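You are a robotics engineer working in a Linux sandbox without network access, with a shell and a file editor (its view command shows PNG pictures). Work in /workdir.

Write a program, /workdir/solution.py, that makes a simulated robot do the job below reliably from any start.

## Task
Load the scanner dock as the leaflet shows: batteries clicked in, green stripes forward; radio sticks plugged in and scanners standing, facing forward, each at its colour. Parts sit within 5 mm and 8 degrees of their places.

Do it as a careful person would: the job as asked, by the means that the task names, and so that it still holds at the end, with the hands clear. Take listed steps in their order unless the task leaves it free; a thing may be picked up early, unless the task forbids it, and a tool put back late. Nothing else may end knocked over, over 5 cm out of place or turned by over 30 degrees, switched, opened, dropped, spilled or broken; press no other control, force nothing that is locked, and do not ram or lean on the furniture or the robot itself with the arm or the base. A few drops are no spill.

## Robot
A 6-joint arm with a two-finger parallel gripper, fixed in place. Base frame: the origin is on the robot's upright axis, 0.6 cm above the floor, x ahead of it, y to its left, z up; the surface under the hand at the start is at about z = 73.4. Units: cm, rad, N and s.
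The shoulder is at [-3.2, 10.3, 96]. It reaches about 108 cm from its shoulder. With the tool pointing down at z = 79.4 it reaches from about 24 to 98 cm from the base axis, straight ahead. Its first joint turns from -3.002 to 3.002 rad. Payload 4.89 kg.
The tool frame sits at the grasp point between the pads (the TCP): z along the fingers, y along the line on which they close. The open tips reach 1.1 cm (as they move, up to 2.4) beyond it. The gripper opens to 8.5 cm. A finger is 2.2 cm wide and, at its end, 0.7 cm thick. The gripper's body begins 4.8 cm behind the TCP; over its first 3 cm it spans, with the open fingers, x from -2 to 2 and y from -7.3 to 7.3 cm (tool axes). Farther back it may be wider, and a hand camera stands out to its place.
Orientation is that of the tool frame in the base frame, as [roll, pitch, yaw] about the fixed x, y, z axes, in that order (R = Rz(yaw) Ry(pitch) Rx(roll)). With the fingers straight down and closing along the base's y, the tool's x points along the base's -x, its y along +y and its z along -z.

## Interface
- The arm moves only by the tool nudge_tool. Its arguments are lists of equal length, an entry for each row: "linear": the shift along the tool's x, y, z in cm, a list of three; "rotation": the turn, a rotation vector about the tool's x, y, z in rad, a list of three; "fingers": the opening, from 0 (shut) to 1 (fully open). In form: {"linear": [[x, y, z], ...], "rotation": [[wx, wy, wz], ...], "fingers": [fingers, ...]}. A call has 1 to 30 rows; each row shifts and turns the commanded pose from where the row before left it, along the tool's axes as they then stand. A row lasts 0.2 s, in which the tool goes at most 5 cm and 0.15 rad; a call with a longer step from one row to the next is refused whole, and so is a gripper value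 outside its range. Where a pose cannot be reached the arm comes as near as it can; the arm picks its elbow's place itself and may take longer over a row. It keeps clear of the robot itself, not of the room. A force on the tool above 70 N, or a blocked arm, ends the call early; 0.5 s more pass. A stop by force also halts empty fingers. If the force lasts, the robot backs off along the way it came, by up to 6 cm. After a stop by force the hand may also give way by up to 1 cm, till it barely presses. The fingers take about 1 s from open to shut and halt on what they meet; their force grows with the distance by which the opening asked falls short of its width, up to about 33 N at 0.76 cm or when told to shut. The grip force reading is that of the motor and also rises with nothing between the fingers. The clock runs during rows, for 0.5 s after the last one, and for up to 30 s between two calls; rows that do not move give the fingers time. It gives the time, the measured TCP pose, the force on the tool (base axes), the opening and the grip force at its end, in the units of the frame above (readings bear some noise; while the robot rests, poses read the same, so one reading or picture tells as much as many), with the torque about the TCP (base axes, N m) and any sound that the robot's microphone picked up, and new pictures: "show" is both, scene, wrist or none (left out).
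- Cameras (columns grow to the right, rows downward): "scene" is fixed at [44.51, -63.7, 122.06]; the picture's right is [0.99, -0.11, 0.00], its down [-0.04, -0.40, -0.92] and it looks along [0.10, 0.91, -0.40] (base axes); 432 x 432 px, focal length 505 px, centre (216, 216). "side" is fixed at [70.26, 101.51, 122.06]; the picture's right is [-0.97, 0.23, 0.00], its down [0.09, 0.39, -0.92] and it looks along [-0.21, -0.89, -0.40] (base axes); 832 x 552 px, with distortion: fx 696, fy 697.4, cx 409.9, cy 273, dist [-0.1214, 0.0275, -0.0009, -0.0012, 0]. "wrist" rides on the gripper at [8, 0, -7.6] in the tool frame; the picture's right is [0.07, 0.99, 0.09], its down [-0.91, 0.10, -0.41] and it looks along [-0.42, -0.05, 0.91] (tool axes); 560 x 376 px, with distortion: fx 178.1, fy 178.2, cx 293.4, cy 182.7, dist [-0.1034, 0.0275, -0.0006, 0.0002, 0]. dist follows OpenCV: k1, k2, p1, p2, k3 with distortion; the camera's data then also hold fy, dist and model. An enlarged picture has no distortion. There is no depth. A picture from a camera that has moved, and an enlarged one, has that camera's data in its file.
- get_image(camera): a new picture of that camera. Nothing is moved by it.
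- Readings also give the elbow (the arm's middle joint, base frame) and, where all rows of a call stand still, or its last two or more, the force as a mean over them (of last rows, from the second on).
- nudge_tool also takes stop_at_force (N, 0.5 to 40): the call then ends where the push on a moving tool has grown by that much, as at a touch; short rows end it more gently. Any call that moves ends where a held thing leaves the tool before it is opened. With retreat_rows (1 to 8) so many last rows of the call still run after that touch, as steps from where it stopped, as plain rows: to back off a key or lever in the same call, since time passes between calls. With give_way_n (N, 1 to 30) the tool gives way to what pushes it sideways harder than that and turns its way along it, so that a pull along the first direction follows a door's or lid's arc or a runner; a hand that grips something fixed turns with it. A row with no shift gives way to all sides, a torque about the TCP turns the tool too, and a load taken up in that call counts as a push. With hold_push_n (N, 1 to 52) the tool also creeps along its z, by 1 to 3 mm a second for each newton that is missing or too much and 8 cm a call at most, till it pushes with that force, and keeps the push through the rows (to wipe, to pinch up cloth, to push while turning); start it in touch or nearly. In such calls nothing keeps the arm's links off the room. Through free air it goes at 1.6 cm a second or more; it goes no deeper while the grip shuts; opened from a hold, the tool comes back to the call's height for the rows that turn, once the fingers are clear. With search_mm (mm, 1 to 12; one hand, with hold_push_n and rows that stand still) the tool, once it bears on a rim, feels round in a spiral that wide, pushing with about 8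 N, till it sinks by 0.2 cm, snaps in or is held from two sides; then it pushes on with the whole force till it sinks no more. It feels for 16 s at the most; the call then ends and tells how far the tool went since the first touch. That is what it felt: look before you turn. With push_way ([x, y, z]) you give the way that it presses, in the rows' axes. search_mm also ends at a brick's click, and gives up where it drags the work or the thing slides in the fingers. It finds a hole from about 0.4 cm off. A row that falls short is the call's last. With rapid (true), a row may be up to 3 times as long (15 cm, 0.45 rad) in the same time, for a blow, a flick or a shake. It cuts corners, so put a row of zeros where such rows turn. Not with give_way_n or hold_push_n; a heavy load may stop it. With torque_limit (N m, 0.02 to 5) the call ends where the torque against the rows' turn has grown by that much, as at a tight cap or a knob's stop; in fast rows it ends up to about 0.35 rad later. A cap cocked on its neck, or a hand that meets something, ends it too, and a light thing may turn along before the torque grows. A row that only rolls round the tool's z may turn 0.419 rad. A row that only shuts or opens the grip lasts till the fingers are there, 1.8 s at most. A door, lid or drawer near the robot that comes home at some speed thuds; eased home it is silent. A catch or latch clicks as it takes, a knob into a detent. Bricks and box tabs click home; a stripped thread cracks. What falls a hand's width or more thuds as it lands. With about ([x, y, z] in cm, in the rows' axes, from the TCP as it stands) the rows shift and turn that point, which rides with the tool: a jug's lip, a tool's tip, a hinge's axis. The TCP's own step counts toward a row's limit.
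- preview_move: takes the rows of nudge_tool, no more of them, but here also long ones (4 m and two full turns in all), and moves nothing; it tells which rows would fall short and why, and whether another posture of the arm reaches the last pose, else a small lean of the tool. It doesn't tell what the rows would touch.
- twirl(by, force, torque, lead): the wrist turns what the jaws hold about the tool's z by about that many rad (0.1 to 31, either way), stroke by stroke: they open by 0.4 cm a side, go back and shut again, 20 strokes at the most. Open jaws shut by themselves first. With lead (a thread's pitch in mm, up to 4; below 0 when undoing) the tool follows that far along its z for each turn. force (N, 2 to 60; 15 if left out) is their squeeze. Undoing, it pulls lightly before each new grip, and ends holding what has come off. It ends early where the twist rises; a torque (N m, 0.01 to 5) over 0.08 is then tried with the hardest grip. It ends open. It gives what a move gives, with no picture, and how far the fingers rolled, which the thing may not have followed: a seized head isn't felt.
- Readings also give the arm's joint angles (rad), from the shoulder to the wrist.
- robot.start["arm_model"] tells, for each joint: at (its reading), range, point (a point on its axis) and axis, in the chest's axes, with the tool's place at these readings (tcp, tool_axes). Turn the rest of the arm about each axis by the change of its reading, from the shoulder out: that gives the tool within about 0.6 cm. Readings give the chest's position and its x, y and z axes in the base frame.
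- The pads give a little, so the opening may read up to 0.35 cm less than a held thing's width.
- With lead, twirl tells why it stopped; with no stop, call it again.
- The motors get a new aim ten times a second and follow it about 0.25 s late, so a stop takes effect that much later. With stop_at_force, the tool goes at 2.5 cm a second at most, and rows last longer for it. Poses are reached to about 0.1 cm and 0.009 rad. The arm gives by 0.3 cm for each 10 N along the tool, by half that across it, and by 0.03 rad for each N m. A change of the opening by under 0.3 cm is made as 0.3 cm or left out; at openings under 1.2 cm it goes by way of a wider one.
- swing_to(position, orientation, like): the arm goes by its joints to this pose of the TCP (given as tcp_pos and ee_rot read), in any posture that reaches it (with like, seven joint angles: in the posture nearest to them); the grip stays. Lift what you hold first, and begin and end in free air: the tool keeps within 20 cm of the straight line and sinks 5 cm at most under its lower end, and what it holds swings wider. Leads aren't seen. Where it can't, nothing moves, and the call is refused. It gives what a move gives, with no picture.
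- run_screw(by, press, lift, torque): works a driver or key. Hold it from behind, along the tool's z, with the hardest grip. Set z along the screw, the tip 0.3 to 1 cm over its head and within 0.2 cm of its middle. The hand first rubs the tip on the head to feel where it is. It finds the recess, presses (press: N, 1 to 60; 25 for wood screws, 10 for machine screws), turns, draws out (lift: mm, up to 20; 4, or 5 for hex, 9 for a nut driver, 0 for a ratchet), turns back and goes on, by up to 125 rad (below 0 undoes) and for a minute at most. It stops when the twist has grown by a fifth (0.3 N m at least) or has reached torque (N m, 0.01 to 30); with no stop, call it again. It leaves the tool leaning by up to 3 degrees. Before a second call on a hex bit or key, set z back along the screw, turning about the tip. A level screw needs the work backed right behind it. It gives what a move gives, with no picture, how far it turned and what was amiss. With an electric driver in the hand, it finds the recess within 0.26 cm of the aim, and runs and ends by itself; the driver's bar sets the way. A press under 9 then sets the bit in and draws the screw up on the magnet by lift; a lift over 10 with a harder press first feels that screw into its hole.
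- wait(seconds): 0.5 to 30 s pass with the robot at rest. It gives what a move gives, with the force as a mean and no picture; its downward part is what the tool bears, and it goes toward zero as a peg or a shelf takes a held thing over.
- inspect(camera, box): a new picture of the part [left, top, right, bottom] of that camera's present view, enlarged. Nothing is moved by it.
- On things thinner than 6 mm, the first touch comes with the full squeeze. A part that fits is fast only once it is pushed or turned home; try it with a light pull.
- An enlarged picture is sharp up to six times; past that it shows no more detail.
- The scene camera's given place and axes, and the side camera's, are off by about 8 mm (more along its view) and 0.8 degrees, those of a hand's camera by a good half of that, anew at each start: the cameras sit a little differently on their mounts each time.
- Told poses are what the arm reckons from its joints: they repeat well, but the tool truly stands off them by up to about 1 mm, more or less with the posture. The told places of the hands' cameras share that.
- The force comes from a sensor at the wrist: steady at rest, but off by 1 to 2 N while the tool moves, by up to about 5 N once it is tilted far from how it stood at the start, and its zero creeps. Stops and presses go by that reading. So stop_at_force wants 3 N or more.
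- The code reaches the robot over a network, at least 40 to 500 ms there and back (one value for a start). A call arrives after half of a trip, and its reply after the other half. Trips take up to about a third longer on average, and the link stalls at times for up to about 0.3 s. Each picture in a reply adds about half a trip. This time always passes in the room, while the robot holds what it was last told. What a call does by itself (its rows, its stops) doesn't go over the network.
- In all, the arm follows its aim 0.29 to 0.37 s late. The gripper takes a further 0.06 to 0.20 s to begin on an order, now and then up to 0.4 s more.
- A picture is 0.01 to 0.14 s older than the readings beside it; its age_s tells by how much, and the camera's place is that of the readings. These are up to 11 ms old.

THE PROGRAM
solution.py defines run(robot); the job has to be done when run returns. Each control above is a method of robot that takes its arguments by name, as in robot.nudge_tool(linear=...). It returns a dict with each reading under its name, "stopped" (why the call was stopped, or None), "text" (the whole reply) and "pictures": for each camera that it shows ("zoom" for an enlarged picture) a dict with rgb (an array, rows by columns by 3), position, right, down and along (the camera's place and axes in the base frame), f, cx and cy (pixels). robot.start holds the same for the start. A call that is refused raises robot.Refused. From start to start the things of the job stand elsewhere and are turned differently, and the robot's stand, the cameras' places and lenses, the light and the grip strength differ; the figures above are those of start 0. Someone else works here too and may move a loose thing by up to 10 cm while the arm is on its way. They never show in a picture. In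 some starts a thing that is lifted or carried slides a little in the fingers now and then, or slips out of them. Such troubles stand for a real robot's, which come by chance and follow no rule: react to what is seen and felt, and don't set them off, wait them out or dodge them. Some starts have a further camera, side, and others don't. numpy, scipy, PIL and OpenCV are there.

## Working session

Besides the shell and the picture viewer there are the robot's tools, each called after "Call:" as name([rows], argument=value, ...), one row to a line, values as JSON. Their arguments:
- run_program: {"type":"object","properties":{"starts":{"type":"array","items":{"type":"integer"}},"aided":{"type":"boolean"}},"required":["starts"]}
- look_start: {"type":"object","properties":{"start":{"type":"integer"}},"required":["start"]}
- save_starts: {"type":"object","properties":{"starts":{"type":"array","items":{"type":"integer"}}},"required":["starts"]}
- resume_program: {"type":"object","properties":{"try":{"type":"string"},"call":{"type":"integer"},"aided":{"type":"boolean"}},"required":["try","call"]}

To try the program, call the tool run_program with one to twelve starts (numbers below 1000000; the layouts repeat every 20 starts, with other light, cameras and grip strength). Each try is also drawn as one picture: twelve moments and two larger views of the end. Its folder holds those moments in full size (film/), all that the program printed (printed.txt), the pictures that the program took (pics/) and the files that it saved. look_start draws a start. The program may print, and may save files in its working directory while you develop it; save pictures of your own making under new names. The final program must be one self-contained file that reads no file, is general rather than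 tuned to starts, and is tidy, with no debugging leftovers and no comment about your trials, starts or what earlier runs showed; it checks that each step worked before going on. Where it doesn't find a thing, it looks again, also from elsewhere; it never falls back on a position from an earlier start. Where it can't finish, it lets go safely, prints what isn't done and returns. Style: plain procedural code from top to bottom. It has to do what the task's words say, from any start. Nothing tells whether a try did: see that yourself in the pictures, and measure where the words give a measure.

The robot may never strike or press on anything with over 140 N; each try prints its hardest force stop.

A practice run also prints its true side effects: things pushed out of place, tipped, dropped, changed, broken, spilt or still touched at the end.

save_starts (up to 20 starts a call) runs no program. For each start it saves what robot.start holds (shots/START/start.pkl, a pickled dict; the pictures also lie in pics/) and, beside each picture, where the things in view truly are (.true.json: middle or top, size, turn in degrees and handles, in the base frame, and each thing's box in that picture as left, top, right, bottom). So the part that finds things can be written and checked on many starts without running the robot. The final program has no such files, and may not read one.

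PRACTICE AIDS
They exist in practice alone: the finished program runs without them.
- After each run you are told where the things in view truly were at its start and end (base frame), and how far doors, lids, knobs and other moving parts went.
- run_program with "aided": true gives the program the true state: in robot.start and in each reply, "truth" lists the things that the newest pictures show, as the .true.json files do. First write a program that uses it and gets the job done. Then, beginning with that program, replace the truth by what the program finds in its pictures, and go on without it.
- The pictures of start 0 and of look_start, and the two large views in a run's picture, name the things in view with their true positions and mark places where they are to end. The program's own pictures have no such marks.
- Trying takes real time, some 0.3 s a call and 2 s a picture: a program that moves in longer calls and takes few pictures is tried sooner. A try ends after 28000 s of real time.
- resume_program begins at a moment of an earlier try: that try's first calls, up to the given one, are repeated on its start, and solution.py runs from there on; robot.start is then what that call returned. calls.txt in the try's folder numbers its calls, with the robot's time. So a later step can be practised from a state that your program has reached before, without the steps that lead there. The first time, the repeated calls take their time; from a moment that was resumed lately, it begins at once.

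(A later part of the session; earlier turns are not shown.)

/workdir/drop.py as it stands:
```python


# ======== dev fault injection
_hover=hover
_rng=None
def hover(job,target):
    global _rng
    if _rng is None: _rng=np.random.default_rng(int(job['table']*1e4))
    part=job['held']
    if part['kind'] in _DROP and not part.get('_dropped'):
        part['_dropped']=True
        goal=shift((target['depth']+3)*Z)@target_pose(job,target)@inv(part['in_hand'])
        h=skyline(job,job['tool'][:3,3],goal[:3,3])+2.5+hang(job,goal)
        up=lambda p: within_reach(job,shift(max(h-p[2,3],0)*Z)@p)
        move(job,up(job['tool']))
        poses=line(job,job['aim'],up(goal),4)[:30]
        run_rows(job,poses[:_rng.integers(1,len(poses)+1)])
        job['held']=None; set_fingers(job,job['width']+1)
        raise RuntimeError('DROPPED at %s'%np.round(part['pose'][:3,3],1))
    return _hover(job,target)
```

View /workdir/v.png

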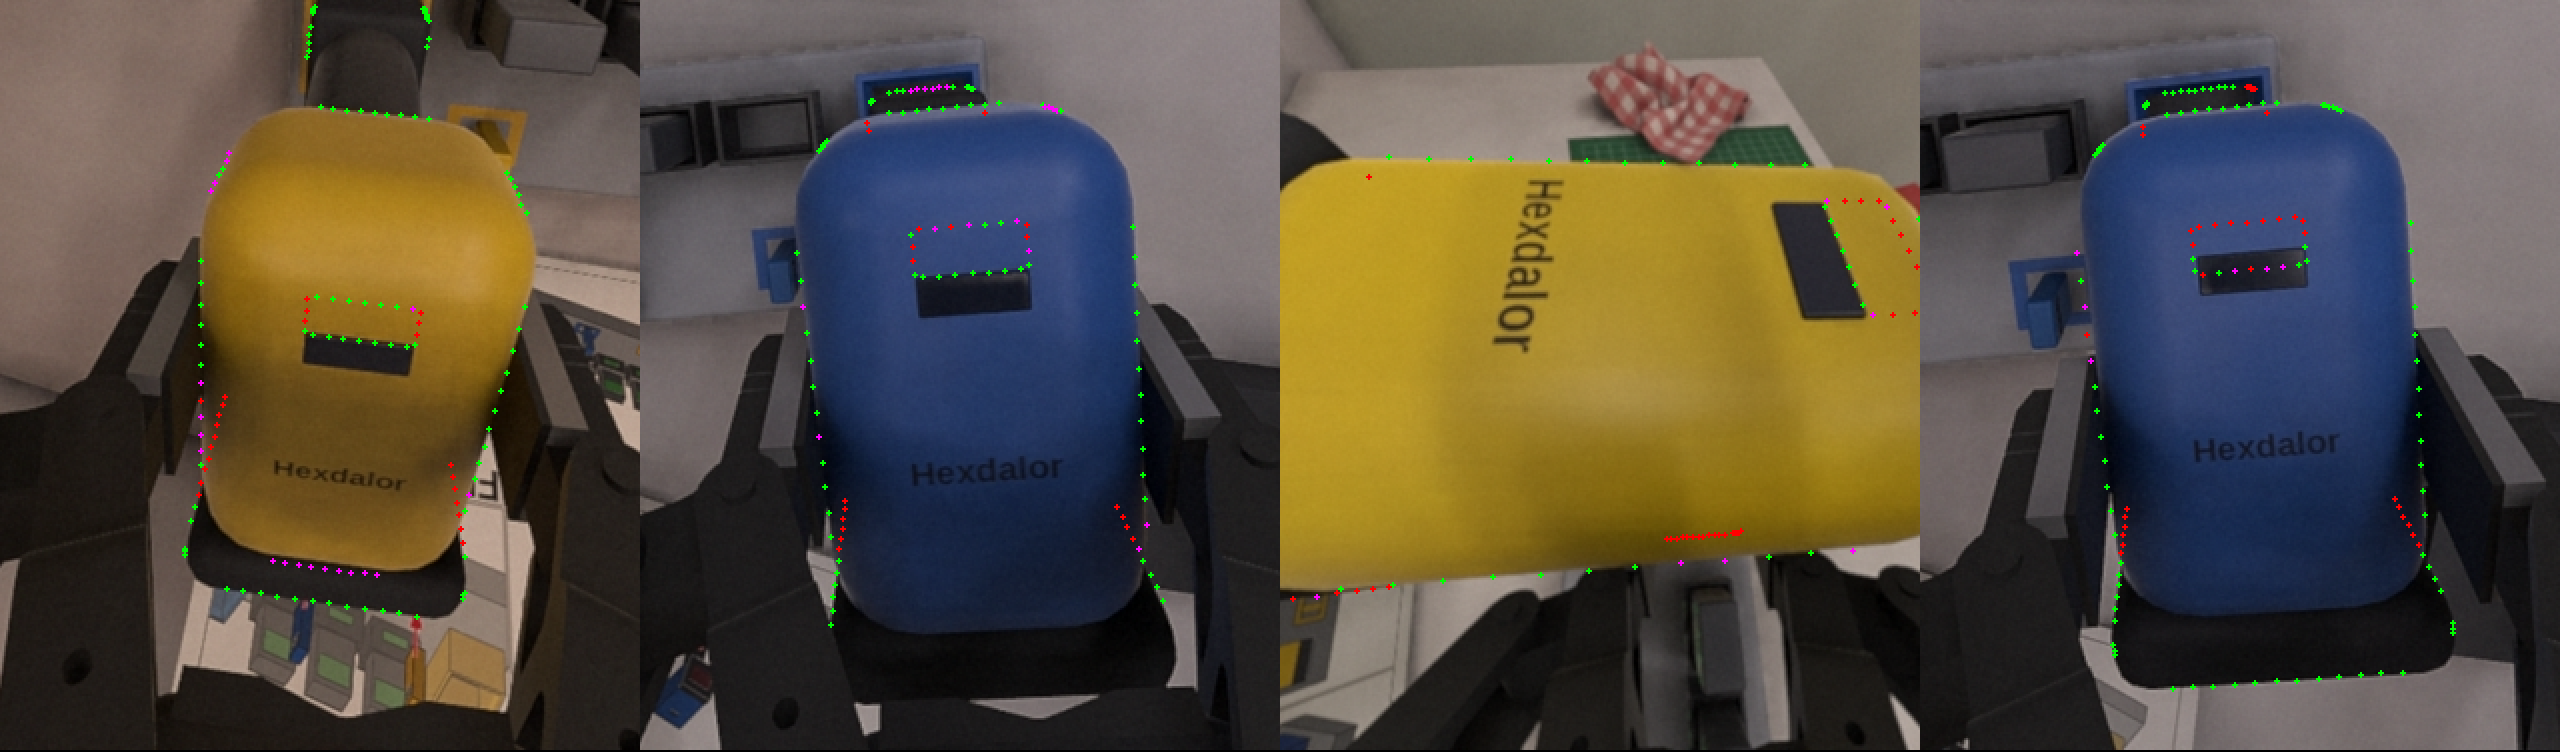

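```bash
cd /workdir && wc -l core.py dev.py drop.py && sed -n 1,420p core.py
```

```text
 1229 core.py
   70 dev.py
   20 drop.py
 1319 total
"""Load the scanner dock: three batteries, then two radio sticks, then two scanners.

Things are found by fitting their outlines to pictures from the wrist camera. Poses are 4 x 4
matrices, lengths are in cm. A thing's frame lies in the middle of its foot, and its front is -y.
"""
from itertools import islice, product

import cv2
import numpy as np
from numpy.linalg import inv, norm
from scipy.spatial.transform import Rotation

X, Y, Z = np.eye(3)
DARK, YELLOW, BLUE, GREEN, LIGHT, ANY = range(6)
COLOUR_NAMES = {YELLOW: "yellow", BLUE: "blue"}
ROUGH_TABLE_HEIGHT = 74.0
FULL_OPENING = 8.5
FIXTURE_SIZES = {"dock": (32, 13.2, 3.2), "tray": (18, 12, 2.6), "holder": (18, 12, 3.4)}
POCKET_FLOOR = 0.6
POCKETS = {"battery": ("tray", [(-5.4, 3), (0, 3), (5.4, 3)]),
           "stick": ("tray", [(-3.5, -3), (3.5, -3)]),
           "scanner": ("holder", [(-4.8, 0), (4.8, 0)])}
GRIP_POINTS = {"battery": (0, 0, 4.7), "stick": (0, 0, 3.5), "scanner": (0, -1.5, 13.2)}
# For each way to hold a part: its cost, the point between the pads, the axis on which they close, the width.
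HOLDS = {"battery": [(0, (0, 0, 4.7), Y, 2.0), (4, (0, 0, 4.7), X, 3.6), (8, (0, 0, 3.3), Z, 6.6)],
         "stick": [(0, (0, 0, 3.5), Y, 1.1), (4, (0, 0, 3.5), X, 2.0), (8, (0, 0, 2.45), Z, 4.9)],
         "scanner": [(0, (0, -1.5, 12.7), X, 5.4), (8, (0, -0.1, 6.3), (0, 0.9945, 0.1045), 3.35),
                     (12, (0, 0, 2.0), Y, 4.8)]}
DOCK_FRONT = [(x, -3.2, 3.2) for x in (0, -11, 11)]
SEARCH_STEPS = {"battery": 0.2, "stick": 0.14, "scanner": 0.4}
SEARCH_PATTERN = [(0, 0), (1, 0), (-1, 0), (0, 0), (2, 0), (-2, 0), (0, 0), (0, 2), (0, -2), (0, 0), (3, 0), (-3, 0)]


# ---------------------------------------------------------------- poses

def shift(offset):
    pose = np.eye(4)
    pose[:3, 3] = offset
    return pose


def turn(rotation_vector):
    pose = np.eye(4)
    pose[:3, :3] = Rotation.from_rotvec(rotation_vector).as_matrix()
    return pose


def turn_about(point, rotation_vector):
    return shift(point) @ turn(rotation_vector) @ shift(-np.asarray(point))


def apply(pose, points):
    return np.asarray(points) @ pose[:3, :3].T + pose[:3, 3]


def rotation_of(pose):
    return Rotation.from_matrix(pose[:3, :3]).as_rotvec()


def heading(vector):
    return np.arctan2(vector[1], vector[0])


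def unit(vectors):
    return vectors / (norm(vectors, axis=-1, keepdims=True) + 1e-12)


def swing_between(start, end):
    """The shortest rotation that takes one unit vector to another."""
    return unit(np.cross(start, end)) * np.arccos(np.clip(np.dot(start, end), -1, 1))


def grid(xs, ys, zs):
    return np.stack(np.meshgrid(xs, ys, zs), axis=-1).reshape(-1, 3)


def area_round(centre, radius, step):
    ticks = np.arange(-radius, radius + step / 2, step)
    return centre + grid(ticks, ticks, [0])


def hand_down(yaw, pitch=0.0):
    """The tool pointing down with its camera towards yaw; a negative pitch lowers the camera."""
    return turn(yaw * Z) @ turn(np.pi * X) @ turn(pitch * Y)


# ---------------------------------------------------------------- models of the things

def stations(half_length):
    count = int(np.clip(3 + 5 * half_length, 3, 12))
    return half_length * np.linspace(-0.85, 0.85, count)


def solid(centre, size, colour, radius=0.0):
    """A box with rounded edges. An edge sample holds point, direction, two normals, radius, colour."""
    centre, half, axes = np.array(centre, float), np.array(size) / 2, np.eye(3)
    core, edges = half - radius, []
    for axis, sign_a, sign_b in product(range(3), (-1, 1), (-1, 1)):
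        a, b = sign_a * axes[axis - 2], sign_b * axes[axis - 1]
        for along in stations(core[axis]):
            edges.append([*(centre + (a + b) * core + along * axes[axis]), *axes[axis], *a, *b, radius, colour])
    return {"centre": centre, "half": half, "radius": radius, "colour": colour, "edges": np.array(edges)}


def mark(centre, size, colour, normal):
    """Edge samples of a flat rectangle on a face."""
    half, axes, edges = np.array(size) / 2, np.eye(3), []
    first, second = np.flatnonzero(half)
    for (axis, other), sign in product([(first, second), (second, first)], (-1, 1)):
        outward = sign * axes[other]
        for along in stations(half[axis]):
            edges.append([*(centre + outward * half + along * axes[axis]), *axes[axis], *normal, *outward, 0, colour])
    return np.array(edges)


def shapes_of(kind, colour):
    """The solids and marks of a kind of thing; the first solid is its main body."""
    if kind == "battery":
        return [solid((0, 0, 3.3), (3.6, 2, 6.6), DARK, 0.23)], [mark((0, -1.01, 5.26), (3, 0, 1.75), GREEN, -Y)]
    if kind == "stick":
        return ([solid((0, 0, 2.9), (2, 1.1, 4), colour, 0.25), solid((0, 0, 0.45), (1.2, 0.45, 0.9), ANY, 0.1)],
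                [mark((0, 0.565 * side, 4.03), (1.6, 0, 0.74), ANY, side * Y) for side in (-1, 1)])
    if kind == "scanner":
        return ([solid((0, -1.93, 13.5), (5.4, 9, 4.6), colour, 1.5), solid((0, -6, 13.5), (5.6, 1.4, 4.8), DARK, 0.6),
                 solid((0, 0, 1.8), (4, 4.8, 3.6), DARK, 0.6),
                 dict(solid((0, -0.5, 7.4), (3.4, 4.4, 7.6), DARK), edges=np.zeros((0, 14)))],
                [mark((0, -6.72, 13.5), (4, 0, 2.4), ANY, -Y), mark((0, 0.82, 15.86), (1.6, 0.7, 0), ANY, Z)])
    size = FIXTURE_SIZES[kind]
    if kind != "dock":
        return [solid((0, 0, size[2] / 2), size, DARK)], []
    solids, marks = [dict(solid((0, 0, size[2] / 2), size, LIGHT, 0.6), edges=np.zeros((0, 14)))], []
    for side, tint in ((-1, YELLOW), (1, BLUE)):
        solids.append(solid((12.4 * side, 2.2, 4.9), (5.35, 6.15, 3.4), tint))
        marks.append(mark((5.5 * side, -3.6, 3.23), (4, 3.2, 0), tint, Z))
        marks.append(mark((5.5 * side, -3.6, 3.23), (2.6, 2, 0), LIGHT, Z))
    for x in (-5.4, 0, 5.4):
        solids.append(solid((x, 3.2, 4.5), (4.6, 3.02, 2.6), DARK))
        marks.append(mark((x, 1.67, 4.39), (2.4, 0, 0.87), GREEN, -Y))
    return solids, marks


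def new_thing(name, kind, colour=DARK, pose=np.eye(4), stands_in=None):
    solids, marks = shapes_of(kind, colour)
    boxes = np.array([[s["centre"] - s["half"], s["centre"] + s["half"]] for s in solids])
    insets = np.array([[[inset], [-inset]] for inset in (0.02 + 0.45 * s["radius"] for s in solids)])
    return {"name": name, "kind": kind, "colour": colour, "pose": pose, "stands_in": stands_in,
            "solids": solids, "marks": marks, "boxes": boxes, "opaque": boxes + insets}


def hand_boxes(opening):
    """Opposite corners, in the tool frame, of boxes around fingers, links, body, camera and wrist."""
    tip, inner = finger_reach(opening), opening / 2
    finger = [[(-1.1, inner, tip - 3.8), (1.1, inner + 0.75, tip)],
              [(-0.8, inner + 0.7, tip - 4.0), (0.8, inner + 1.5, tip - 0.5)],
              [(-2, inner, tip - 5.5), (2, inner + 2.6, tip - 3.5)],
              [(-2, inner, -9), (2, min(inner + 4.2, 7.3), tip - 5.5)]]
    body = [[(-2, -4, -7.8), (2, 4, -4.8)], [(-6.2, -3.9, -19), (3.9, 3.9, -7.6)],
            [(6.3, -2, -11.5), (11, 2, -7.7)], [(-6, -6, -30), (6, 6, -19)]]
    return np.concatenate([finger, np.multiply(finger, (1, -1, 1)), body])


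def finger_reach(opening):
    return np.interp(opening, (0, 2, 5.4, 7, FULL_OPENING), (2.4, 2.35, 2.0, 1.6, 1.1))


def box_points(boxes, count=2):
    """A grid of points through each of the boxes."""
    shares = grid(*[np.linspace(0, 1, count)] * 3)
    return (boxes[:, :1] + shares * (boxes[:, 1:] - boxes[:, :1])).reshape(-1, 3)


def middle(thing):
    return apply(thing["pose"], thing["solids"][0]["centre"])


def resting(part, attitude, spot):
    """The pose in which a part with that attitude rests on the spot."""
    corners = apply(attitude, box_points(part["boxes"]))
    return shift(spot - np.append(corners[:, :2].mean(axis=0), corners[:, 2].min())) @ attitude


def lying(face, slope=0.0):
    """The attitude of a part on one of its four sides, its top end raised by the slope."""
    return turn((np.pi / 2 - slope) * X) @ turn(face * np.pi / 2 * Z)


def contents(job, fixture):
    return [thing for thing in job["things"].values() if thing["stands_in"] == fixture["name"]]


def others(job, part):
    return [thing for thing in job["things"].values() if not part or thing["name"] != part["name"]]


def inside(things, points, margin):
    """Which of the points lie within the margin of one of the things."""
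    found = np.zeros(len(points), bool)
    for thing in things:
        x, y, z = apply(inv(thing["pose"]), points).T
        for low, high in thing["boxes"] + [[-margin], [margin]]:
            found |= (low[0] < x) & (x < high[0]) & (low[1] < y) & (y < high[1]) & (low[2] < z) & (z < high[2])
    return found


def set_pose(job, thing, pose):
    """Note a thing's new pose; what stands in it goes along."""
    change = pose @ inv(thing["pose"])
    for moved in [thing, *contents(job, thing)]:
        moved["pose"] = change @ moved["pose"]


# ---------------------------------------------------------------- moving the arm

def tool_pose(reading):
    pose = shift(reading["tcp_pos"])
    pose[:3, :3] = Rotation.from_euler("xyz", reading["ee_rot"]).as_matrix()
    return pose


def arm_dimensions(start):
    model = start["arm_model"]
    point, axis = np.array(model["point"]), np.array(model["axis"])
    return {"base": point[0] + start["chest position"],
            "offset": (point[5] - point[0]) @ axis[1],
            "span": sum(norm(np.cross(point[b] - point[a], axis[1])) for a, b in ((1, 3), (3, 4))),
            "wrist": abs((point[6] - point[5]) @ axis[5]),
            "hand": (model["tcp"] - point[5]) @ axis[6]}


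def posture(job, pose):
    """For a tool pose: how far the arm could still stretch, the last joint's angle, the sideways lean."""
    arm, rot = job["arm"], pose[:3, :3]
    wrist = pose[:3, 3] - arm["hand"] * rot[:, 2] - arm["base"]
    swing = heading(wrist) - np.arcsin(min(arm["offset"] / norm(wrist[:2]), 1))
    across = turn(swing * Z)[:3, 1]
    link = unit(np.cross(rot[:, 2], across))
    spare = arm["span"] - norm(np.cross(wrist - arm["wrist"] * link, across))
    return spare, np.arctan2(link @ rot[:, 1], -link @ rot[:, 0]), abs(rot[:, 2] @ across)


def reachable(job, pose):
    spare, roll, lean = posture(job, pose)
    return spare > 1.0 and abs(roll) < 2.88 and lean < 0.9


def within_reach(job, pose):
    """The pose, drawn towards the robot as far as the arm's length demands."""
    inward = -unit((pose[:3, 3] - job["arm"]["base"]) * (1, 1, 0))
    for _ in range(60):
        if posture(job, pose)[0] > 1.0:
            break
        pose = shift(0.5 * inward) @ pose
    return pose


def run_rows(job, poses, **options):
    """Take the tool through the poses, one row each, and keep track of what it holds.

    Rows count from the pose last commanded, the aim, about which the measured pose scatters a little.
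    """
    steps = [inv(a) @ b for a, b in zip([job["aim"], *poses], poses)]
    reply = job["robot"].nudge_tool(linear=[step[:3, 3].round(6).tolist() for step in steps],
                                    rotation=[rotation_of(step).round(6).tolist() for step in steps],
                                    fingers=[job["opening"] / FULL_OPENING] * len(steps), **options)
    job["tool"], job["width"] = tool_pose(reply), reply["width"]
    miss = (poses[-1] - job["tool"])[:3, 3]
    job["aim"] = job["tool"] if reply["stopped"] or norm(miss) > 0.15 else shift(0.6 * miss) @ job["tool"]
    part = job["held"]
    if part:
        part["pose"] = job["tool"] @ part["in_hand"]
        part["clicked"] |= any(sound in str(reply.get("heard")) for sound in ("snap", "click"))
        if reply["width"] < part["gripped_width"] - 0.4 or "left the tool" in (reply["stopped"] or ""):
            job["held"] = None
            raise RuntimeError("it slipped out of the fingers")
    return reply


def line(job, start, goal, pace):
    """Poses along a straight line, turning the way round that the last joint allows."""
    yaw, goal_yaw = heading(start[:3, 1]), heading(goal[:3, 1])
    lean = turn(-yaw * Z) @ turn(rotation_of(start))
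    tipping = rotation_of(inv(lean) @ turn(-goal_yaw * Z) @ goal)
    spin = goal_yaw - yaw
    spin -= 2 * np.pi * np.round((spin + posture(job, goal)[1] - posture(job, start)[1]) / (2 * np.pi))
    way = goal[:3, 3] - start[:3, 3]
    count = int(max(norm(way) / pace, (abs(spin) + norm(tipping)) / 0.13)) + 1
    return [shift(start[:3, 3] + share * way) @ turn((yaw + share * spin) * Z) @ lean @ turn(share * tipping)
            for share in np.arange(1, count + 1) / count]


def move(job, goal, pace=4.0):
    """Go straight to the goal through free air."""
    for _ in range(6):
        poses = line(job, job["aim"], goal, pace)
        reply = run_rows(job, poses[:30])
        if reply["stopped"]:
            raise RuntimeError("the arm was " + reply["stopped"])
        if len(poses) <= 30 and norm(job["tool"][:3, 3] - goal[:3, 3]) < 0.5:
            return
    raise RuntimeError("the arm did not reach its goal")


def feel_towards(job, goal, force, pace=0.5):
    """Go slowly to the goal; tell whether something was touched on the way."""
    pace = max(pace, norm((goal - job["tool"])[:3, 3]) / 29)
    return bool(run_rows(job, line(job, job["aim"], goal, pace), stop_at_force=force)["stopped"])


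def set_fingers(job, opening):
    job["opening"] = opening
    run_rows(job, [job["aim"]] * 2)


def hang(job, pose):
    """How far the hand and its load reach below the TCP."""
    points = box_points(hand_boxes(job["width"]))
    if job["held"]:
        points = np.vstack([points, apply(job["held"]["in_hand"], box_points(job["held"]["boxes"]))])
    return max(2.4, -(points @ pose[2, :3]).min())


def skyline(job, start, end):
    """The height of the tallest thing near the way between two points."""
    way, top = np.linspace(start[:2], end[:2], 20), job["table"]
    for thing in others(job, job["held"]):
        points = apply(thing["pose"], box_points(thing["boxes"], 3))
        near = norm(points[:, None, :2] - way, axis=2).min(axis=1) < 13
        top = points[near, 2].max(initial=top)
    return top


def overhang(job, pose):
    """How far the hand reaches into the space behind the row of things, where the leaflet leans."""
    if not job["leaflet"]:
        return 0.0
    foot, normal = job["leaflet"]
    return max(0.0, ((apply(pose, box_points(hand_boxes(4.0)[4:])) - foot) @ normal).max())


def collides(job, pose, openings, margin, part=None):
    """Whether the hand at this pose would come within the margin of the table or of any thing but the part."""
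    points = apply(pose, np.vstack([box_points(hand_boxes(opening), 5) for opening in openings]))
    return points[:, 2].min() < job["table"] + margin or inside(others(job, part), points, margin).any()


def travel(job, goal):
    """Rise above all that is in the way, cross over with the hand upright, and come down to the goal."""
    start = job["tool"]
    upright = [shift(pose[:3, 3]) @ hand_down(heading(pose[:3, 1]) + np.pi / 2) for pose in (start, goal)]
    stops = [start, goal] if norm(rotation_of(inv(start) @ goal)) < 0.3 else [start, *upright, goal]
    height = skyline(job, start[:3, 3], goal[:3, 3]) + 2.5 + max(hang(job, pose) for pose in stops)
    for pose in stops:
        stop = within_reach(job, shift(max(height - pose[2, 3], 0) * Z) @ pose)
        change = inv(job["tool"]) @ stop
        if norm(change[:3, 3]) > 0.5 or norm(rotation_of(change)) > 0.05:
            move(job, stop)
    if norm(job["tool"][:3, 3] - goal[:3, 3]) > 0.2:
        move(job, goal)


# ---------------------------------------------------------------- pictures

def camera_pose(picture):
    pose = shift(picture["position"])
    axes = np.column_stack([picture["right"], picture["down"], picture["along"]])
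    pose[:3, :3] = Rotation.from_matrix(axes).as_matrix()
    return pose


def white_of(rgb):
    """The colour of the pale table, against which all other colours are judged."""
    pixels = rgb.reshape(-1, 3).astype(np.float32)
    level = pixels.min(axis=1)
    low, high = np.percentile(level, (70, 92))
    return np.median(pixels[(level >= low) & (level <= high)], axis=0)


def ramp(values, zero, one):
    return np.clip((values - zero) / (one - zero), 0, 1)


def colour_maps(image):
    """How well each pixel fits each of the colours, from 0 to 1."""
    red, green, blue = np.moveaxis(image, 2, 0)
    level = image.max(axis=2) + 0.05
    maps = np.ones((ANY + 1, *level.shape), np.float32)
    maps[YELLOW] = ramp((np.minimum(red, 1.2 * green) - blue) / level, 0.2, 0.35)
    maps[BLUE] = ramp((blue - np.maximum(red, green)) / level, 0.14, 0.25)
    maps[GREEN] = ramp((green - np.maximum(red, blue)) / level, 0.08, 0.18)
    maps[DARK] = ramp(level, 0.8, 0.6) * ramp(np.ptp(image, axis=2) / level, 0.36, 0.22)
    maps[LIGHT] = 1 - maps[:LIGHT].max(axis=0)
    return maps


def develop(job, picture):
    """Turn an enlarged wrist picture into a view that things can be fitted to."""
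    image = cv2.GaussianBlur(picture["rgb"].astype(np.float32), (0, 0), 0.8) / job["white"]
    return {"image": image, "colours": colour_maps(cv2.GaussianBlur(image, (0, 0), 0.8)),
            "grain": np.median(norm(image[:, 2:] - image[:, :-2], axis=2)),
            "camera": camera_pose(picture), "f": picture["f"],
            "centre": np.array([picture["cx"], picture["cy"]]) - 0.5,
            "tool": job["tool"], "width": job["width"]}


def look(job, point, radius):
    """A view of what lies within about that radius of the point."""
    lens = job["lens"]
    seen = apply(inv(job["tool"] @ job["mount"]), point)
    ray = seen[:2] / seen[2]
    k1, k2 = lens.get("dist", (0, 0))[:2]
    pixel = ray * (1 + k1 * (ray @ ray) + k2 * (ray @ ray) ** 2) * lens["f"] + (lens["cx"], lens["cy"])
    size = np.array(lens["rgb"].shape[1::-1])
    half = size * np.clip(radius / seen[2] * lens["f"] / size[1], 0.09, 0.45)
    pixel = np.clip(pixel, half, size - half)
    box = np.concatenate([pixel - half, pixel + half]).round().astype(int).tolist()
    return develop(job, job["robot"].inspect(camera="wrist", box=box)["pictures"]["zoom"])


def vantage(job, point, yaws, height, pitches=(0, -0.3, -0.6)):
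    """A free tool pose at least that far above the point, from which the camera sees it past the fingers."""
```

```bash
cd /workdir && sed -n 420,850p core.py
```

```text
    """A free tool pose at least that far above the point, from which the camera sees it past the fingers."""
    yaws = [*yaws, heading(job["arm"]["base"] - point)]
    height += hang(job, hand_down(0)) if job["held"] else 0
    for rise, pitch, yaw in product((height, height + 6, max(height, 24)), pitches, yaws):
        pose = shift(point) @ hand_down(yaw, pitch) @ shift((0.25 * rise - 6, 0, -rise))
        if reachable(job, pose) and overhang(job, pose) < 2 and not collides(job, pose, [job["opening"]], 2):
            break
    return within_reach(job, pose)


def look_from(job, pose, point, radius):
    travel(job, pose)
    return look(job, point, radius)


# ---------------------------------------------------------------- fitting models to views

def project(job, view, points):
    seen = apply(inv(view["camera"] @ job["mount_error"]), points)
    return seen[..., :2] / np.maximum(seen[..., 2:], 0.1) * view["f"] + view["centre"]


def read(image, pixels):
    index = np.clip(np.rint(pixels).astype(int), 0, np.array(image.shape[1::-1]) - 1)
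    return image[index[..., 1], index[..., 0]]


def read_colour(view, pixels, colours):
    index = np.clip(np.rint(pixels).astype(int), 0, np.array(view["image"].shape[1::-1]) - 1)
    return view["colours"][colours, index[..., 1], index[..., 0]]


def in_picture(view, pixels):
    return ((pixels > 3) & (pixels < np.array(view["image"].shape[1::-1]) - 4)).all(axis=-1)


def hidden(points, eye, pose, boxes):
    """Which of the points lie behind one of the boxes, as seen from the eye."""
    back = inv(pose)
    points = apply(back, points)[:, None, None]
    shares = (boxes - points) / (apply(back, eye) - points + 1e-9)
    enter, leave = shares.min(axis=2).max(axis=2), shares.max(axis=2).min(axis=2)
    return (np.minimum(leave, 0.8) > np.maximum(enter, 0)).any(axis=1)


def outline(thing, eye, soft_edges):
    """Points on the edges of a thing that face the eye: place, direction, outward way and colour within."""
    rot, eye = thing["pose"][:3, :3], apply(inv(thing["pose"]), eye)
    edges = np.vstack([s["edges"] for s in thing["solids"]] + thing["marks"])
    flat = np.arange(len(edges)) >= sum(len(s["edges"]) for s in thing["solids"])
    point, along, a, b, radius = edges[:, :3], edges[:, 3:6], edges[:, 6:9], edges[:, 9:12], edges[:, 12]
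    over_a, over_b = ((eye - point) * a).sum(axis=1), ((eye - point) * b).sum(axis=1)
    sees_a, sees_b = over_a > radius, over_b > radius
    graze = np.arccos(np.minimum(radius / np.hypot(over_a, over_b), 1))
    angle = np.where(sees_a & sees_b, np.pi / 4, np.arctan2(over_b, over_a) + np.where(sees_a, graze, -graze))
    angle = np.where(flat, np.pi / 2, angle)[:, None]
    outward = np.cos(angle) * a + np.sin(angle) * b
    shown = np.where(soft_edges | (radius == 0), sees_a | sees_b, sees_a ^ sees_b)
    shown = np.where(flat, over_a > 0.2 * norm(eye - point, axis=1), shown)
    point = apply(thing["pose"], point + radius[:, None] * outward)
    return np.column_stack([point, along @ rot.T, outward @ rot.T, edges[:, 13]])[shown]


def visible_edges(job, view, group, soft_edges=False):
    """The outline of a group of things, less what is hidden: points, their normals in the picture, colours."""
    eye = (view["camera"] @ job["mount_error"])[:3, 3]
    edges = np.vstack([outline(thing, eye, soft_edges) for thing in group])
    edges = edges[in_picture(view, project(job, view, edges[:, :3]))]
    edges = edges[~hidden(edges[:, :3], eye, view["tool"], hand_boxes(view["width"] + 0.1))]
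    for thing in {**job["things"], **{thing["name"]: thing for thing in group}}.values():
        edges = edges[~hidden(edges[:, :3], eye, thing["pose"], thing["opaque"])]
    pixels = project(job, view, edges[:, :3])
    normals = unit(project(job, view, edges[:, :3] + 0.01 * edges[:, 3:6]) - pixels)[:, ::-1] * (1, -1)
    outward = project(job, view, edges[:, :3] + 0.01 * edges[:, 6:9]) - pixels
    normals[(normals * outward).sum(axis=1) < 0] *= -1
    return edges[:, :3], normals, edges[:, 9].astype(int)


def edge_gaps(job, view, thing, reach):
    """Points of a thing's outline, their normals, and how many pixels off the pictured edge lies (or nan)."""
    points, normals, colours = visible_edges(job, view, [thing])
    if not len(points):
        return points, normals, np.zeros(0)
    reach = max(3, round(reach * view["f"] / norm(points.mean(axis=0) - view["camera"][:3, 3])))
    steps = np.arange(-reach - 3, reach + 3.1, 0.5)
    comb = project(job, view, points)[:, None] + steps[:, None] * normals[:, None]
    sideways = normals[:, None, ::-1] * (1, -1)
    profile = np.mean([cv2.remap(view["image"], (comb + k * sideways).astype(np.float32), None, cv2.INTER_LINEAR,
                                 borderMode=cv2.BORDER_REPLICATE) for k in (-3, -1.5, 0, 1.5, 3)], axis=0)
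    slope = norm(profile[:, 7:-3] - profile[:, 3:-7], axis=2)
    before, here, after = slope[:, :-2], slope[:, 1:-1], slope[:, 2:]
    fit = read_colour(view, comb, colours[:, None])
    inner, outer, steps = fit[:, :-12], fit[:, 12:], steps[6:-6]
    peak = (here >= before) & (here > after) & (here > max(1.5 * view["grain"], 0.02)) & (inner > 0.4)
    merit = peak * np.sqrt(here) * inner * (1 - 0.6 * outer) * np.exp(-(steps / reach) ** 2)
    best = np.arange(len(points)), merit.argmax(axis=1)
    bend = np.minimum(before[best] - 2 * here[best] + after[best], -1e-6)
    gaps = steps[best[1]] + 0.25 * (before[best] - after[best]) / bend
    return points, normals, np.where(merit[best] > 0, gaps, np.nan)


def support(job, thing, views):
    """The share of a thing's outline that the views bear out."""
    gaps = np.concatenate([edge_gaps(job, view, thing, 0)[2] for view in views])
    return (np.abs(gaps) < 1.6).sum() / (len(gaps) + 4)


def edge_equations(job, view, thing, reach):
    """How each gap shrinks as the thing moves (own axes) and as the camera moves, and the gaps."""
    points, normals, gaps = edge_gaps(job, view, thing, reach)
    found = ~np.isnan(gaps)
    points, normals, gaps = points[found], normals[found], gaps[found]
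    camera = view["camera"] @ job["mount_error"]
    seen = apply(inv(camera), points)
    scale = view["f"] / seen[:, 2:]
    pull = np.column_stack([normals, -(normals * seen[:, :2]).sum(axis=1) / seen[:, 2]]) * scale
    own_pull = pull @ camera[:3, :3].T @ thing["pose"][:3, :3]
    lever = (points - middle(thing)) @ thing["pose"][:3, :3]
    return np.column_stack([own_pull, np.cross(lever, own_pull), -pull, -np.cross(seen, pull), gaps, scale])


def refine(job, thing, views, spread, reach=0.4, mount_spread=(1e-6,) * 6):
    """Fit a thing's pose to the views. The spread says how far it may shift and turn along its own axes."""
    stiffness = 1 / np.square([*spread, *mount_spread])
    pivot, moved = thing["solids"][0]["centre"], np.zeros(12)
    for reach in np.geomspace(reach, 0.06, 7):
        table = np.vstack([edge_equations(job, view, thing, reach) for view in views])
        slopes, gaps, tolerance = table[:, :12], table[:, 12], np.maximum(0.3 * reach * table[:, 13], 0.7)
        step = np.zeros(12)
        for _ in range(8):
            weighted = slopes.T / (1 + ((gaps - slopes @ step) / tolerance) ** 2) / tolerance ** 2
            step = np.linalg.solve(weighted @ slopes + np.diag(stiffness), weighted @ gaps - stiffness * moved)
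        moved += step
        set_pose(job, thing, thing["pose"] @ shift(step[:3]) @ turn_about(pivot, step[3:6]))
        job["mount_error"] = job["mount_error"] @ shift(step[6:9]) @ turn(step[9:])
    return support(job, thing, views)


def rough_scores(job, group, views, offsets, slack):
    """How well the views match the group when it is shifted by each offset, give or take the slack."""
    total, count = np.zeros(len(offsets)), 8
    for view in views:
        points, normals, colours = visible_edges(job, view, group, soft_edges=True)
        margin = normals * max(1.5, slack * view["f"] / norm(middle(group[0]) - view["camera"][:3, 3]))
        pixels = project(job, view, points + offsets[:, None])
        inner, outer = read(view["image"], pixels - margin), read(view["image"], pixels + margin)
        contrast = ramp(norm(inner - outer, axis=2) / (norm(inner, axis=2) + 0.1), 0.03, 0.25)
        total += (contrast * read_colour(view, pixels - margin, colours)).sum(axis=1)
        count += len(points)
    return total / count


def unmarked(thing):
    """The thing without the marks whose side is not known beforehand."""
    return dict(thing, marks=[]) if thing["kind"] == "battery" else dict(thing)


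def placed(group, change):
    return [dict(thing, pose=change @ thing["pose"]) for thing in group]


def detect(job, group, views, spots, step):
    """Slide and spin a group of things over the spots; give the best matches as (score, change of pose)."""
    probes = [(apply(thing["pose"], s["centre"]), s["colour"], s["half"].min())
              for thing in group for s in thing["solids"][:1 if thing["kind"] in POCKETS else None]
              if s["colour"] < GREEN]
    probes.sort(key=lambda probe: -probe[1])
    pivot, centre = probes[0][0], spots.mean(axis=0)
    masks = [(point, view, colour_mask(view, colour, size, centre)) for point, colour, size in probes for view in views]
    spots = spots * (1, 1, 0) + pivot[2] * Z
    corners = np.vstack([apply(thing["pose"], box_points(thing["boxes"])) for thing in group])
    turns = int(np.clip(4 * norm((corners - pivot)[:, :2], axis=1).max() / step, 16, 200))
    matches = []
    for yaw in np.linspace(0, 2 * np.pi, turns, endpoint=False):
        spin, left = turn(yaw * Z) @ shift(-pivot), spots
        for point, view, mask in masks:
            left = left[read(mask, project(job, view, left + apply(spin, point))) > 0]
        tiles = np.round((left - centre)[:, :2] / 8) @ (1, 1000)
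        for tile in np.unique(tiles):
            near = left[tiles == tile]
            seed = near.mean(axis=0)
            scores = rough_scores(job, placed(group, shift(seed) @ spin), views, near - seed, 0.7 * step)
            matches.append((scores.max(), shift(near[scores.argmax()]) @ spin))
    return sorted(matches, key=lambda match: -match[0])


def colour_mask(view, colour, size, place):
    """Where the view shows the colour, with gaps of about that size filled in. Parts may cover what is dark."""
    width = 2 * int(1.5 * size * view["f"] / norm(place - view["camera"][:3, 3])) + 1
    mask = (view["colours"][[DARK, YELLOW, BLUE] if colour == DARK else [colour]].max(axis=0) > 0.5).astype(np.uint8)
    mask = cv2.morphologyEx(mask, cv2.MORPH_CLOSE, np.ones((width, width), np.uint8))
    return np.pad(mask[1:-1, 1:-1], 1)


# ---------------------------------------------------------------- finding the dock, tray and holder

FLAT_ON_TABLE = (1, 1, 0.002, 0.0002, 0.0002, 0.1)
NEAR_THE_TABLE = (1, 1, 0.05, 0.0002, 0.0002, 0.1)
AT_ANY_HEIGHT = (1, 1, 2, 0.0002, 0.0002, 0.1)
FREE = (0.3, 0.3, 0.3, 0.1, 0.1, 0.1)


def stocked(job, kind):
    """The ways in which a fixture may be filled, each as a group of things."""
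    if kind in job["things"]:
        fixture = job["things"][kind]
        return [[fixture, *contents(job, fixture)], [fixture]]
    fixture, groups = new_thing(kind, kind, pose=shift(job["table"] * Z)), []
    for colours in ((YELLOW, BLUE), (BLUE, YELLOW))[:1 if kind == "dock" else 2]:
        group = [fixture]
        for part_kind, (home, pockets) in POCKETS.items():
            for number, pocket in enumerate(pockets if home == kind else []):
                colour = DARK if part_kind == "battery" else colours[number]
                name = f"{COLOUR_NAMES[colour]} {part_kind}" if colour != DARK else f"battery {number + 1}"
                group.append(new_thing(name, part_kind, colour, fixture["pose"] @ shift((*pocket, POCKET_FLOOR)), kind))
        groups.append(group)
    return groups


def match_fixture(job, kind, view, centre, radius):
    """The fixture and its contents as they stand in the view, or None. A known one cannot have gone far."""
    known = job["things"].get(kind)
    spots = area_round(middle(known), 28 if kind == "dock" else 18, 0.5) if known else area_round(centre, radius, 0.5)
    matches = [(score, change, group) for group in stocked(job, kind)
               for score, change in detect(job, list(map(unmarked, group)), [view], spots, 0.5)
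               if not known or norm(rotation_of(change)) < 1.5]
    score, change, group = max(matches, key=lambda match: match[0], default=(0, None, None))
    if score < 0.35:
        return None
    group = placed(group, change)
    things = [thing for thing in job["things"].values() if thing["stands_in"] != kind] + group
    trial_job = dict(job, things={thing["name"]: thing for thing in things})
    share = refine(trial_job, group[0], [view], FLAT_ON_TABLE if job["calibrated"] else AT_ANY_HEIGHT, 1.0)
    return group if share > 0.5 else None


def find_fixture(job, kind, view, centre):
    """If a fixture shows in a wide view, make sure of it from above, and note it with its contents."""
    group = match_fixture(job, kind, view, centre, 40)
    if group:
        centre = np.mean([middle(thing) for thing in group], axis=0)
        view = look_from(job, vantage(job, centre, [], 26, pitches=(-0.3, -0.6)), centre, 15)
        group = match_fixture(job, kind, view, centre, 20)
    if group and kind in job["things"]:
        set_pose(job, job["things"][kind], group[0]["pose"])
    elif group:
        job["things"].update((thing["name"], thing) for thing in group)
    return bool(group)


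def survey(job, kinds):
    """Look over the table from high up, from one place after another. Tell whether these fixtures were found."""
    base, missing = job["arm"]["base"] * (1, 1, 0), list(kinds)
    known = job["things"].get(kinds[0], job["things"].get("dock"))
    first = heading((known["pose"] if known else job["tool"])[:3, 3] - base)
    for radius, swing in product((74, 62), (0, -0.4, 0.4, -0.8, 0.8, -1.2, 1.2, -1.6, 1.6)):
        bearing = np.clip(first, -1.1, 1.1) + swing
        if abs(bearing) < 1.25:
            centre = base + apply(turn(bearing * Z), (radius, 0, job["table"]))
            pose = vantage(job, centre, [bearing + np.pi], 38, pitches=[(54 - radius) / 60])
            view = look_from(job, pose, centre, 25)
            missing = [kind for kind in missing if not find_fixture(job, kind, view, centre)]
            if not missing:
                return True
    return False


def calibrate(job):
    """View the dock from several sides to learn the table's height and how the camera truly sits."""
    dock = job["things"]["dock"]
    centre = apply(dock["pose"], (0, 0, 4))
    yaw = heading(job["arm"]["base"] - centre)
    views = [look_from(job, vantage(job, centre, [yaw + swing], height, pitches=[pitch]), centre, 11)
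             for swing, height, pitch in ((0, 28, 0), (1.5, 15, 0), (0, 15, -0.5), (0, 12, 0), (-1.7, 15, 0))]
    for reach in (1.2, 0.3):
        refine(job, dock, views, AT_ANY_HEIGHT, reach, mount_spread=(0.5, 0.5, 0.5, 0.01, 0.01, 0.01))
    if min(support(job, dock, [view]) for view in views) > 0.5:
        job["table"], job["calibrated"] = dock["pose"][2, 3], True
    else:
        job["mount_error"] = np.eye(4)


def find_everything(job):
    for _ in range(3):
        if not survey(job, ["dock"]):
            raise LookupError("could not find the dock")
        calibrate(job)
        if job["calibrated"]:
            break
        job["things"].clear()
    else:
        raise RuntimeError("the views of the dock do not agree")
    if not survey(job, ["tray", "holder"]):
        raise LookupError("could not find the holders with the parts")
    dock, tray, holder = (job["things"][kind]["pose"][:3, 3] for kind in FIXTURE_SIZES)
    behind = unit(np.cross(holder - tray, Z))
    behind *= np.sign(behind @ (dock - job["arm"]["base"]))
    job["leaflet"] = (dock + 10 * behind, unit(behind - 0.5 * Z))


# ---------------------------------------------------------------- finding a part

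def nearby_matches(job, part, views, pivot, rotations, offsets, slack):
    """For each rotation about the pivot, the part at the offset that matches the views best; best first."""
    matches = []
    for rotation in rotations:
        swing = turn_about(apply(part["pose"], pivot), rotation)
        scores = rough_scores(job, placed([part], swing), views, offsets, slack)
        scores -= 0.02 * norm(offsets, axis=1) + 0.2 * norm(rotation)
        matches.append((scores.max(), *placed([part], shift(offsets[scores.argmax()]) @ swing)))
    return [thing for _, thing in sorted(matches, key=lambda match: -match[0])]


def best_fit(job, trials, views, spread, reach):
    """Refine each trial pose of a part; give the best one's support and that trial."""
    fits = [(refine(job, trial, views, spread, reach), trial) for trial in trials]
    return max(fits, key=lambda fit: fit[0], default=(0, None))


def fit_level(job, part, views):
    """Fit the part as resting squarely on the face that it is nearest to resting on."""
    axis = np.abs(part["pose"][2, :3]).argmax()
    up = part["pose"][:3, axis] * np.sign(part["pose"][2, axis])
    trials = placed([part], turn_about(middle(part), swing_between(up, Z)))
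    return best_fit(job, trials, views, (0.3, 0.3, 0.3, *(0.015 + 0.1 * np.eye(3)[axis])), 0.4)


def fit_part(job, part, views):
    """Fit a part near its noted pose, or leaning there, and settle which way round it is."""
    ticks, leans = np.linspace(-0.8, 0.8, 9), np.linspace(-0.36, 0.36, 7)
    near = nearby_matches(job, unmarked(part), views, 0 * Z, [0 * Z], grid(ticks, ticks, [0]), 0.15)
    share, trial = fit_level(job, near[0], views)
    if share < 0.75:
        offsets = grid(1.5 * ticks, 1.5 * ticks, np.arange(-0.6, 2.8, 0.3))
        near += nearby_matches(job, unmarked(part), views, 0 * Z, grid(leans, leans, [0]), offsets, 0.25)[:6]
        leaning_share, leaning = best_fit(job, near, views, FREE, 0.6)
        if leaning_share > share + 0.1:
            share, trial = leaning_share - 0.1, leaning
    if share < 0.5 or not vacant(job, part, trial["pose"]):
        return False
    flips = {"battery": (0 * Z, Z, X, Y), "stick": (0 * Z, X), "scanner": (0 * Z,)}[part["kind"]]
    turned = [dict(part, pose=trial["pose"] @ turn_about(part["solids"][0]["centre"], np.pi * axis)) for axis in flips]
    evidence = stripe_share if part["kind"] == "battery" else support
    part["pose"] = max(turned, key=lambda thing: evidence(job, thing, views) + 0.05 * (thing is turned[0]))["pose"]
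    part["front_known"] = part["kind"] != "battery" or stripe_share(job, part, views) > 0.4
    if part["kind"] == "battery" and part["front_known"]:
        refine(job, part, views, (0.1, 0.1, 0.1, 0.01, 0.01, 0.01), 0.15)
    return True


def stripe_share(job, battery, views):
    """How much of a battery's stripe shows green in the best of the views."""
    shares = []
    for view in views:
        points, normals, colours = visible_edges(job, view, [battery])
        pixels = (project(job, view, points) - 3 * normals)[colours == GREEN]
        shares.append(read_colour(view, pixels, GREEN).sum() / len(battery["marks"][0]))
    return max(shares)


def look_from_two_sides(job, point, aside, height, radius):
    inward = heading(job["arm"]["base"] - point)
    yaws = sorted(heading(aside) + np.array([-np.pi, np.pi]) / 2, key=lambda yaw: -np.cos(yaw - inward))
    return [look_from(job, vantage(job, point + way * aside, yaws, height), point, radius) for way in (-1, 1)]


def crosswise(job, point):
    """The level direction across the line from the robot to the point."""
    return unit(np.cross(Z, point - job["arm"]["base"]))


def examine(job, part):
    """View a part closely from two sides and measure its pose. Tell whether it is there."""
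    pose = part["pose"]
    standing = pose[2, 2] > 0.8
    point = apply(pose, GRIP_POINTS[part["kind"]] if standing else part["boxes"].reshape(-1, 3).mean(axis=0))
    if part["kind"] == "scanner":
        views = look_from_two_sides(job, point, 5 * crosswise(job, point), *((11, 7) if standing else (16, 10)))
    else:
        faces = pose[:3, 1] if abs(pose[2, 1]) < 0.7 else crosswise(job, point)
        views = look_from_two_sides(job, point, 9 * unit(faces * (1, 1, 0)), 9, 5)
    return fit_part(job, part, views)


def without_known_edges(job, part, view):
    """The view with no colour along the edges of other things, so that these cannot pass for the part's."""
    keep = np.ones(view["image"].shape[:2], np.float32)
    for pixel in project(job, view, visible_edges(job, view, others(job, part))[0]):
        cv2.circle(keep, pixel.round().astype(int).tolist(), 4, 0, -1)
    colours = view["colours"].copy()
    colours[DARK] *= keep
    return dict(view, colours=colours)


def match_fallen(job, part, views, centre, slopes):
    """The part as it lies or leans at one of these slopes on the table or on a fixture, or None."""
    step, faces = {"battery": (0.4, 2), "stick": (0.3, 2), "scanner": (0.7, 4)}[part["kind"]]
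    spots = area_round(centre, 20, step)
    fixtures = [job["things"][kind] for kind in FIXTURE_SIZES]
    floors = [(0, spots[~inside(fixtures, spots, -1)])]
    floors += [(FIXTURE_SIZES[fixture["kind"]][2], spots[inside([fixture], spots, 0)]) for fixture in fixtures]
    matches = []
    for face, slope, (floor, area) in product(range(faces), np.radians(slopes), floors):
        if part["kind"] == "scanner":
            area = spots
        if len(area):
            group = [dict(unmarked(part), pose=resting(part, lying(face, slope), (job["table"] + floor) * Z))]
            matches += [(score, *placed(group, change)) for score, change in detect(job, group, views, area, step)]
    trials = (trial for _, trial in sorted(matches, key=lambda match: -match[0]) if vacant(job, part, trial["pose"]))
    share, trial = best_fit(job, islice(trials, 25), views, FREE, 1.5 * step)
    return trial if share > 0.5 and vacant(job, part, trial["pose"]) else None


def vacant(job, part, pose):
    """Whether there is room for the part at that pose."""
    things = others(job, part)
    parts = [thing for thing in things if thing["kind"] in POCKETS]
    buried = inside(things, [middle(dict(part, pose=pose))], 0)[0]
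    return not buried and not inside(parts, apply(pose, box_points(part["opaque"], 5)), -0.3).any()


def find_part(job, part):
    """Measure a part where it was left; else find its fixture anew; else search all round for it."""
    if examine(job, part) or (part["stands_in"] and survey(job, [part["stands_in"]]) and examine(job, part)):
        return
    last = np.append(middle(part)[:2], job["table"] + 1.3)
    ring = [last + apply(turn(bearing * Z), 20 * crosswise(job, last)) for bearing in np.radians((90, 0, 180, 270))]
    for centre in [last, *ring]:
        views = look_from_two_sides(job, centre, 10 * crosswise(job, centre), 30, 20)
        views = [without_known_edges(job, part, view) for view in views]
        for slopes in ((0, 90), (20, 40, 60, -20, -40, -60, -90)):
```

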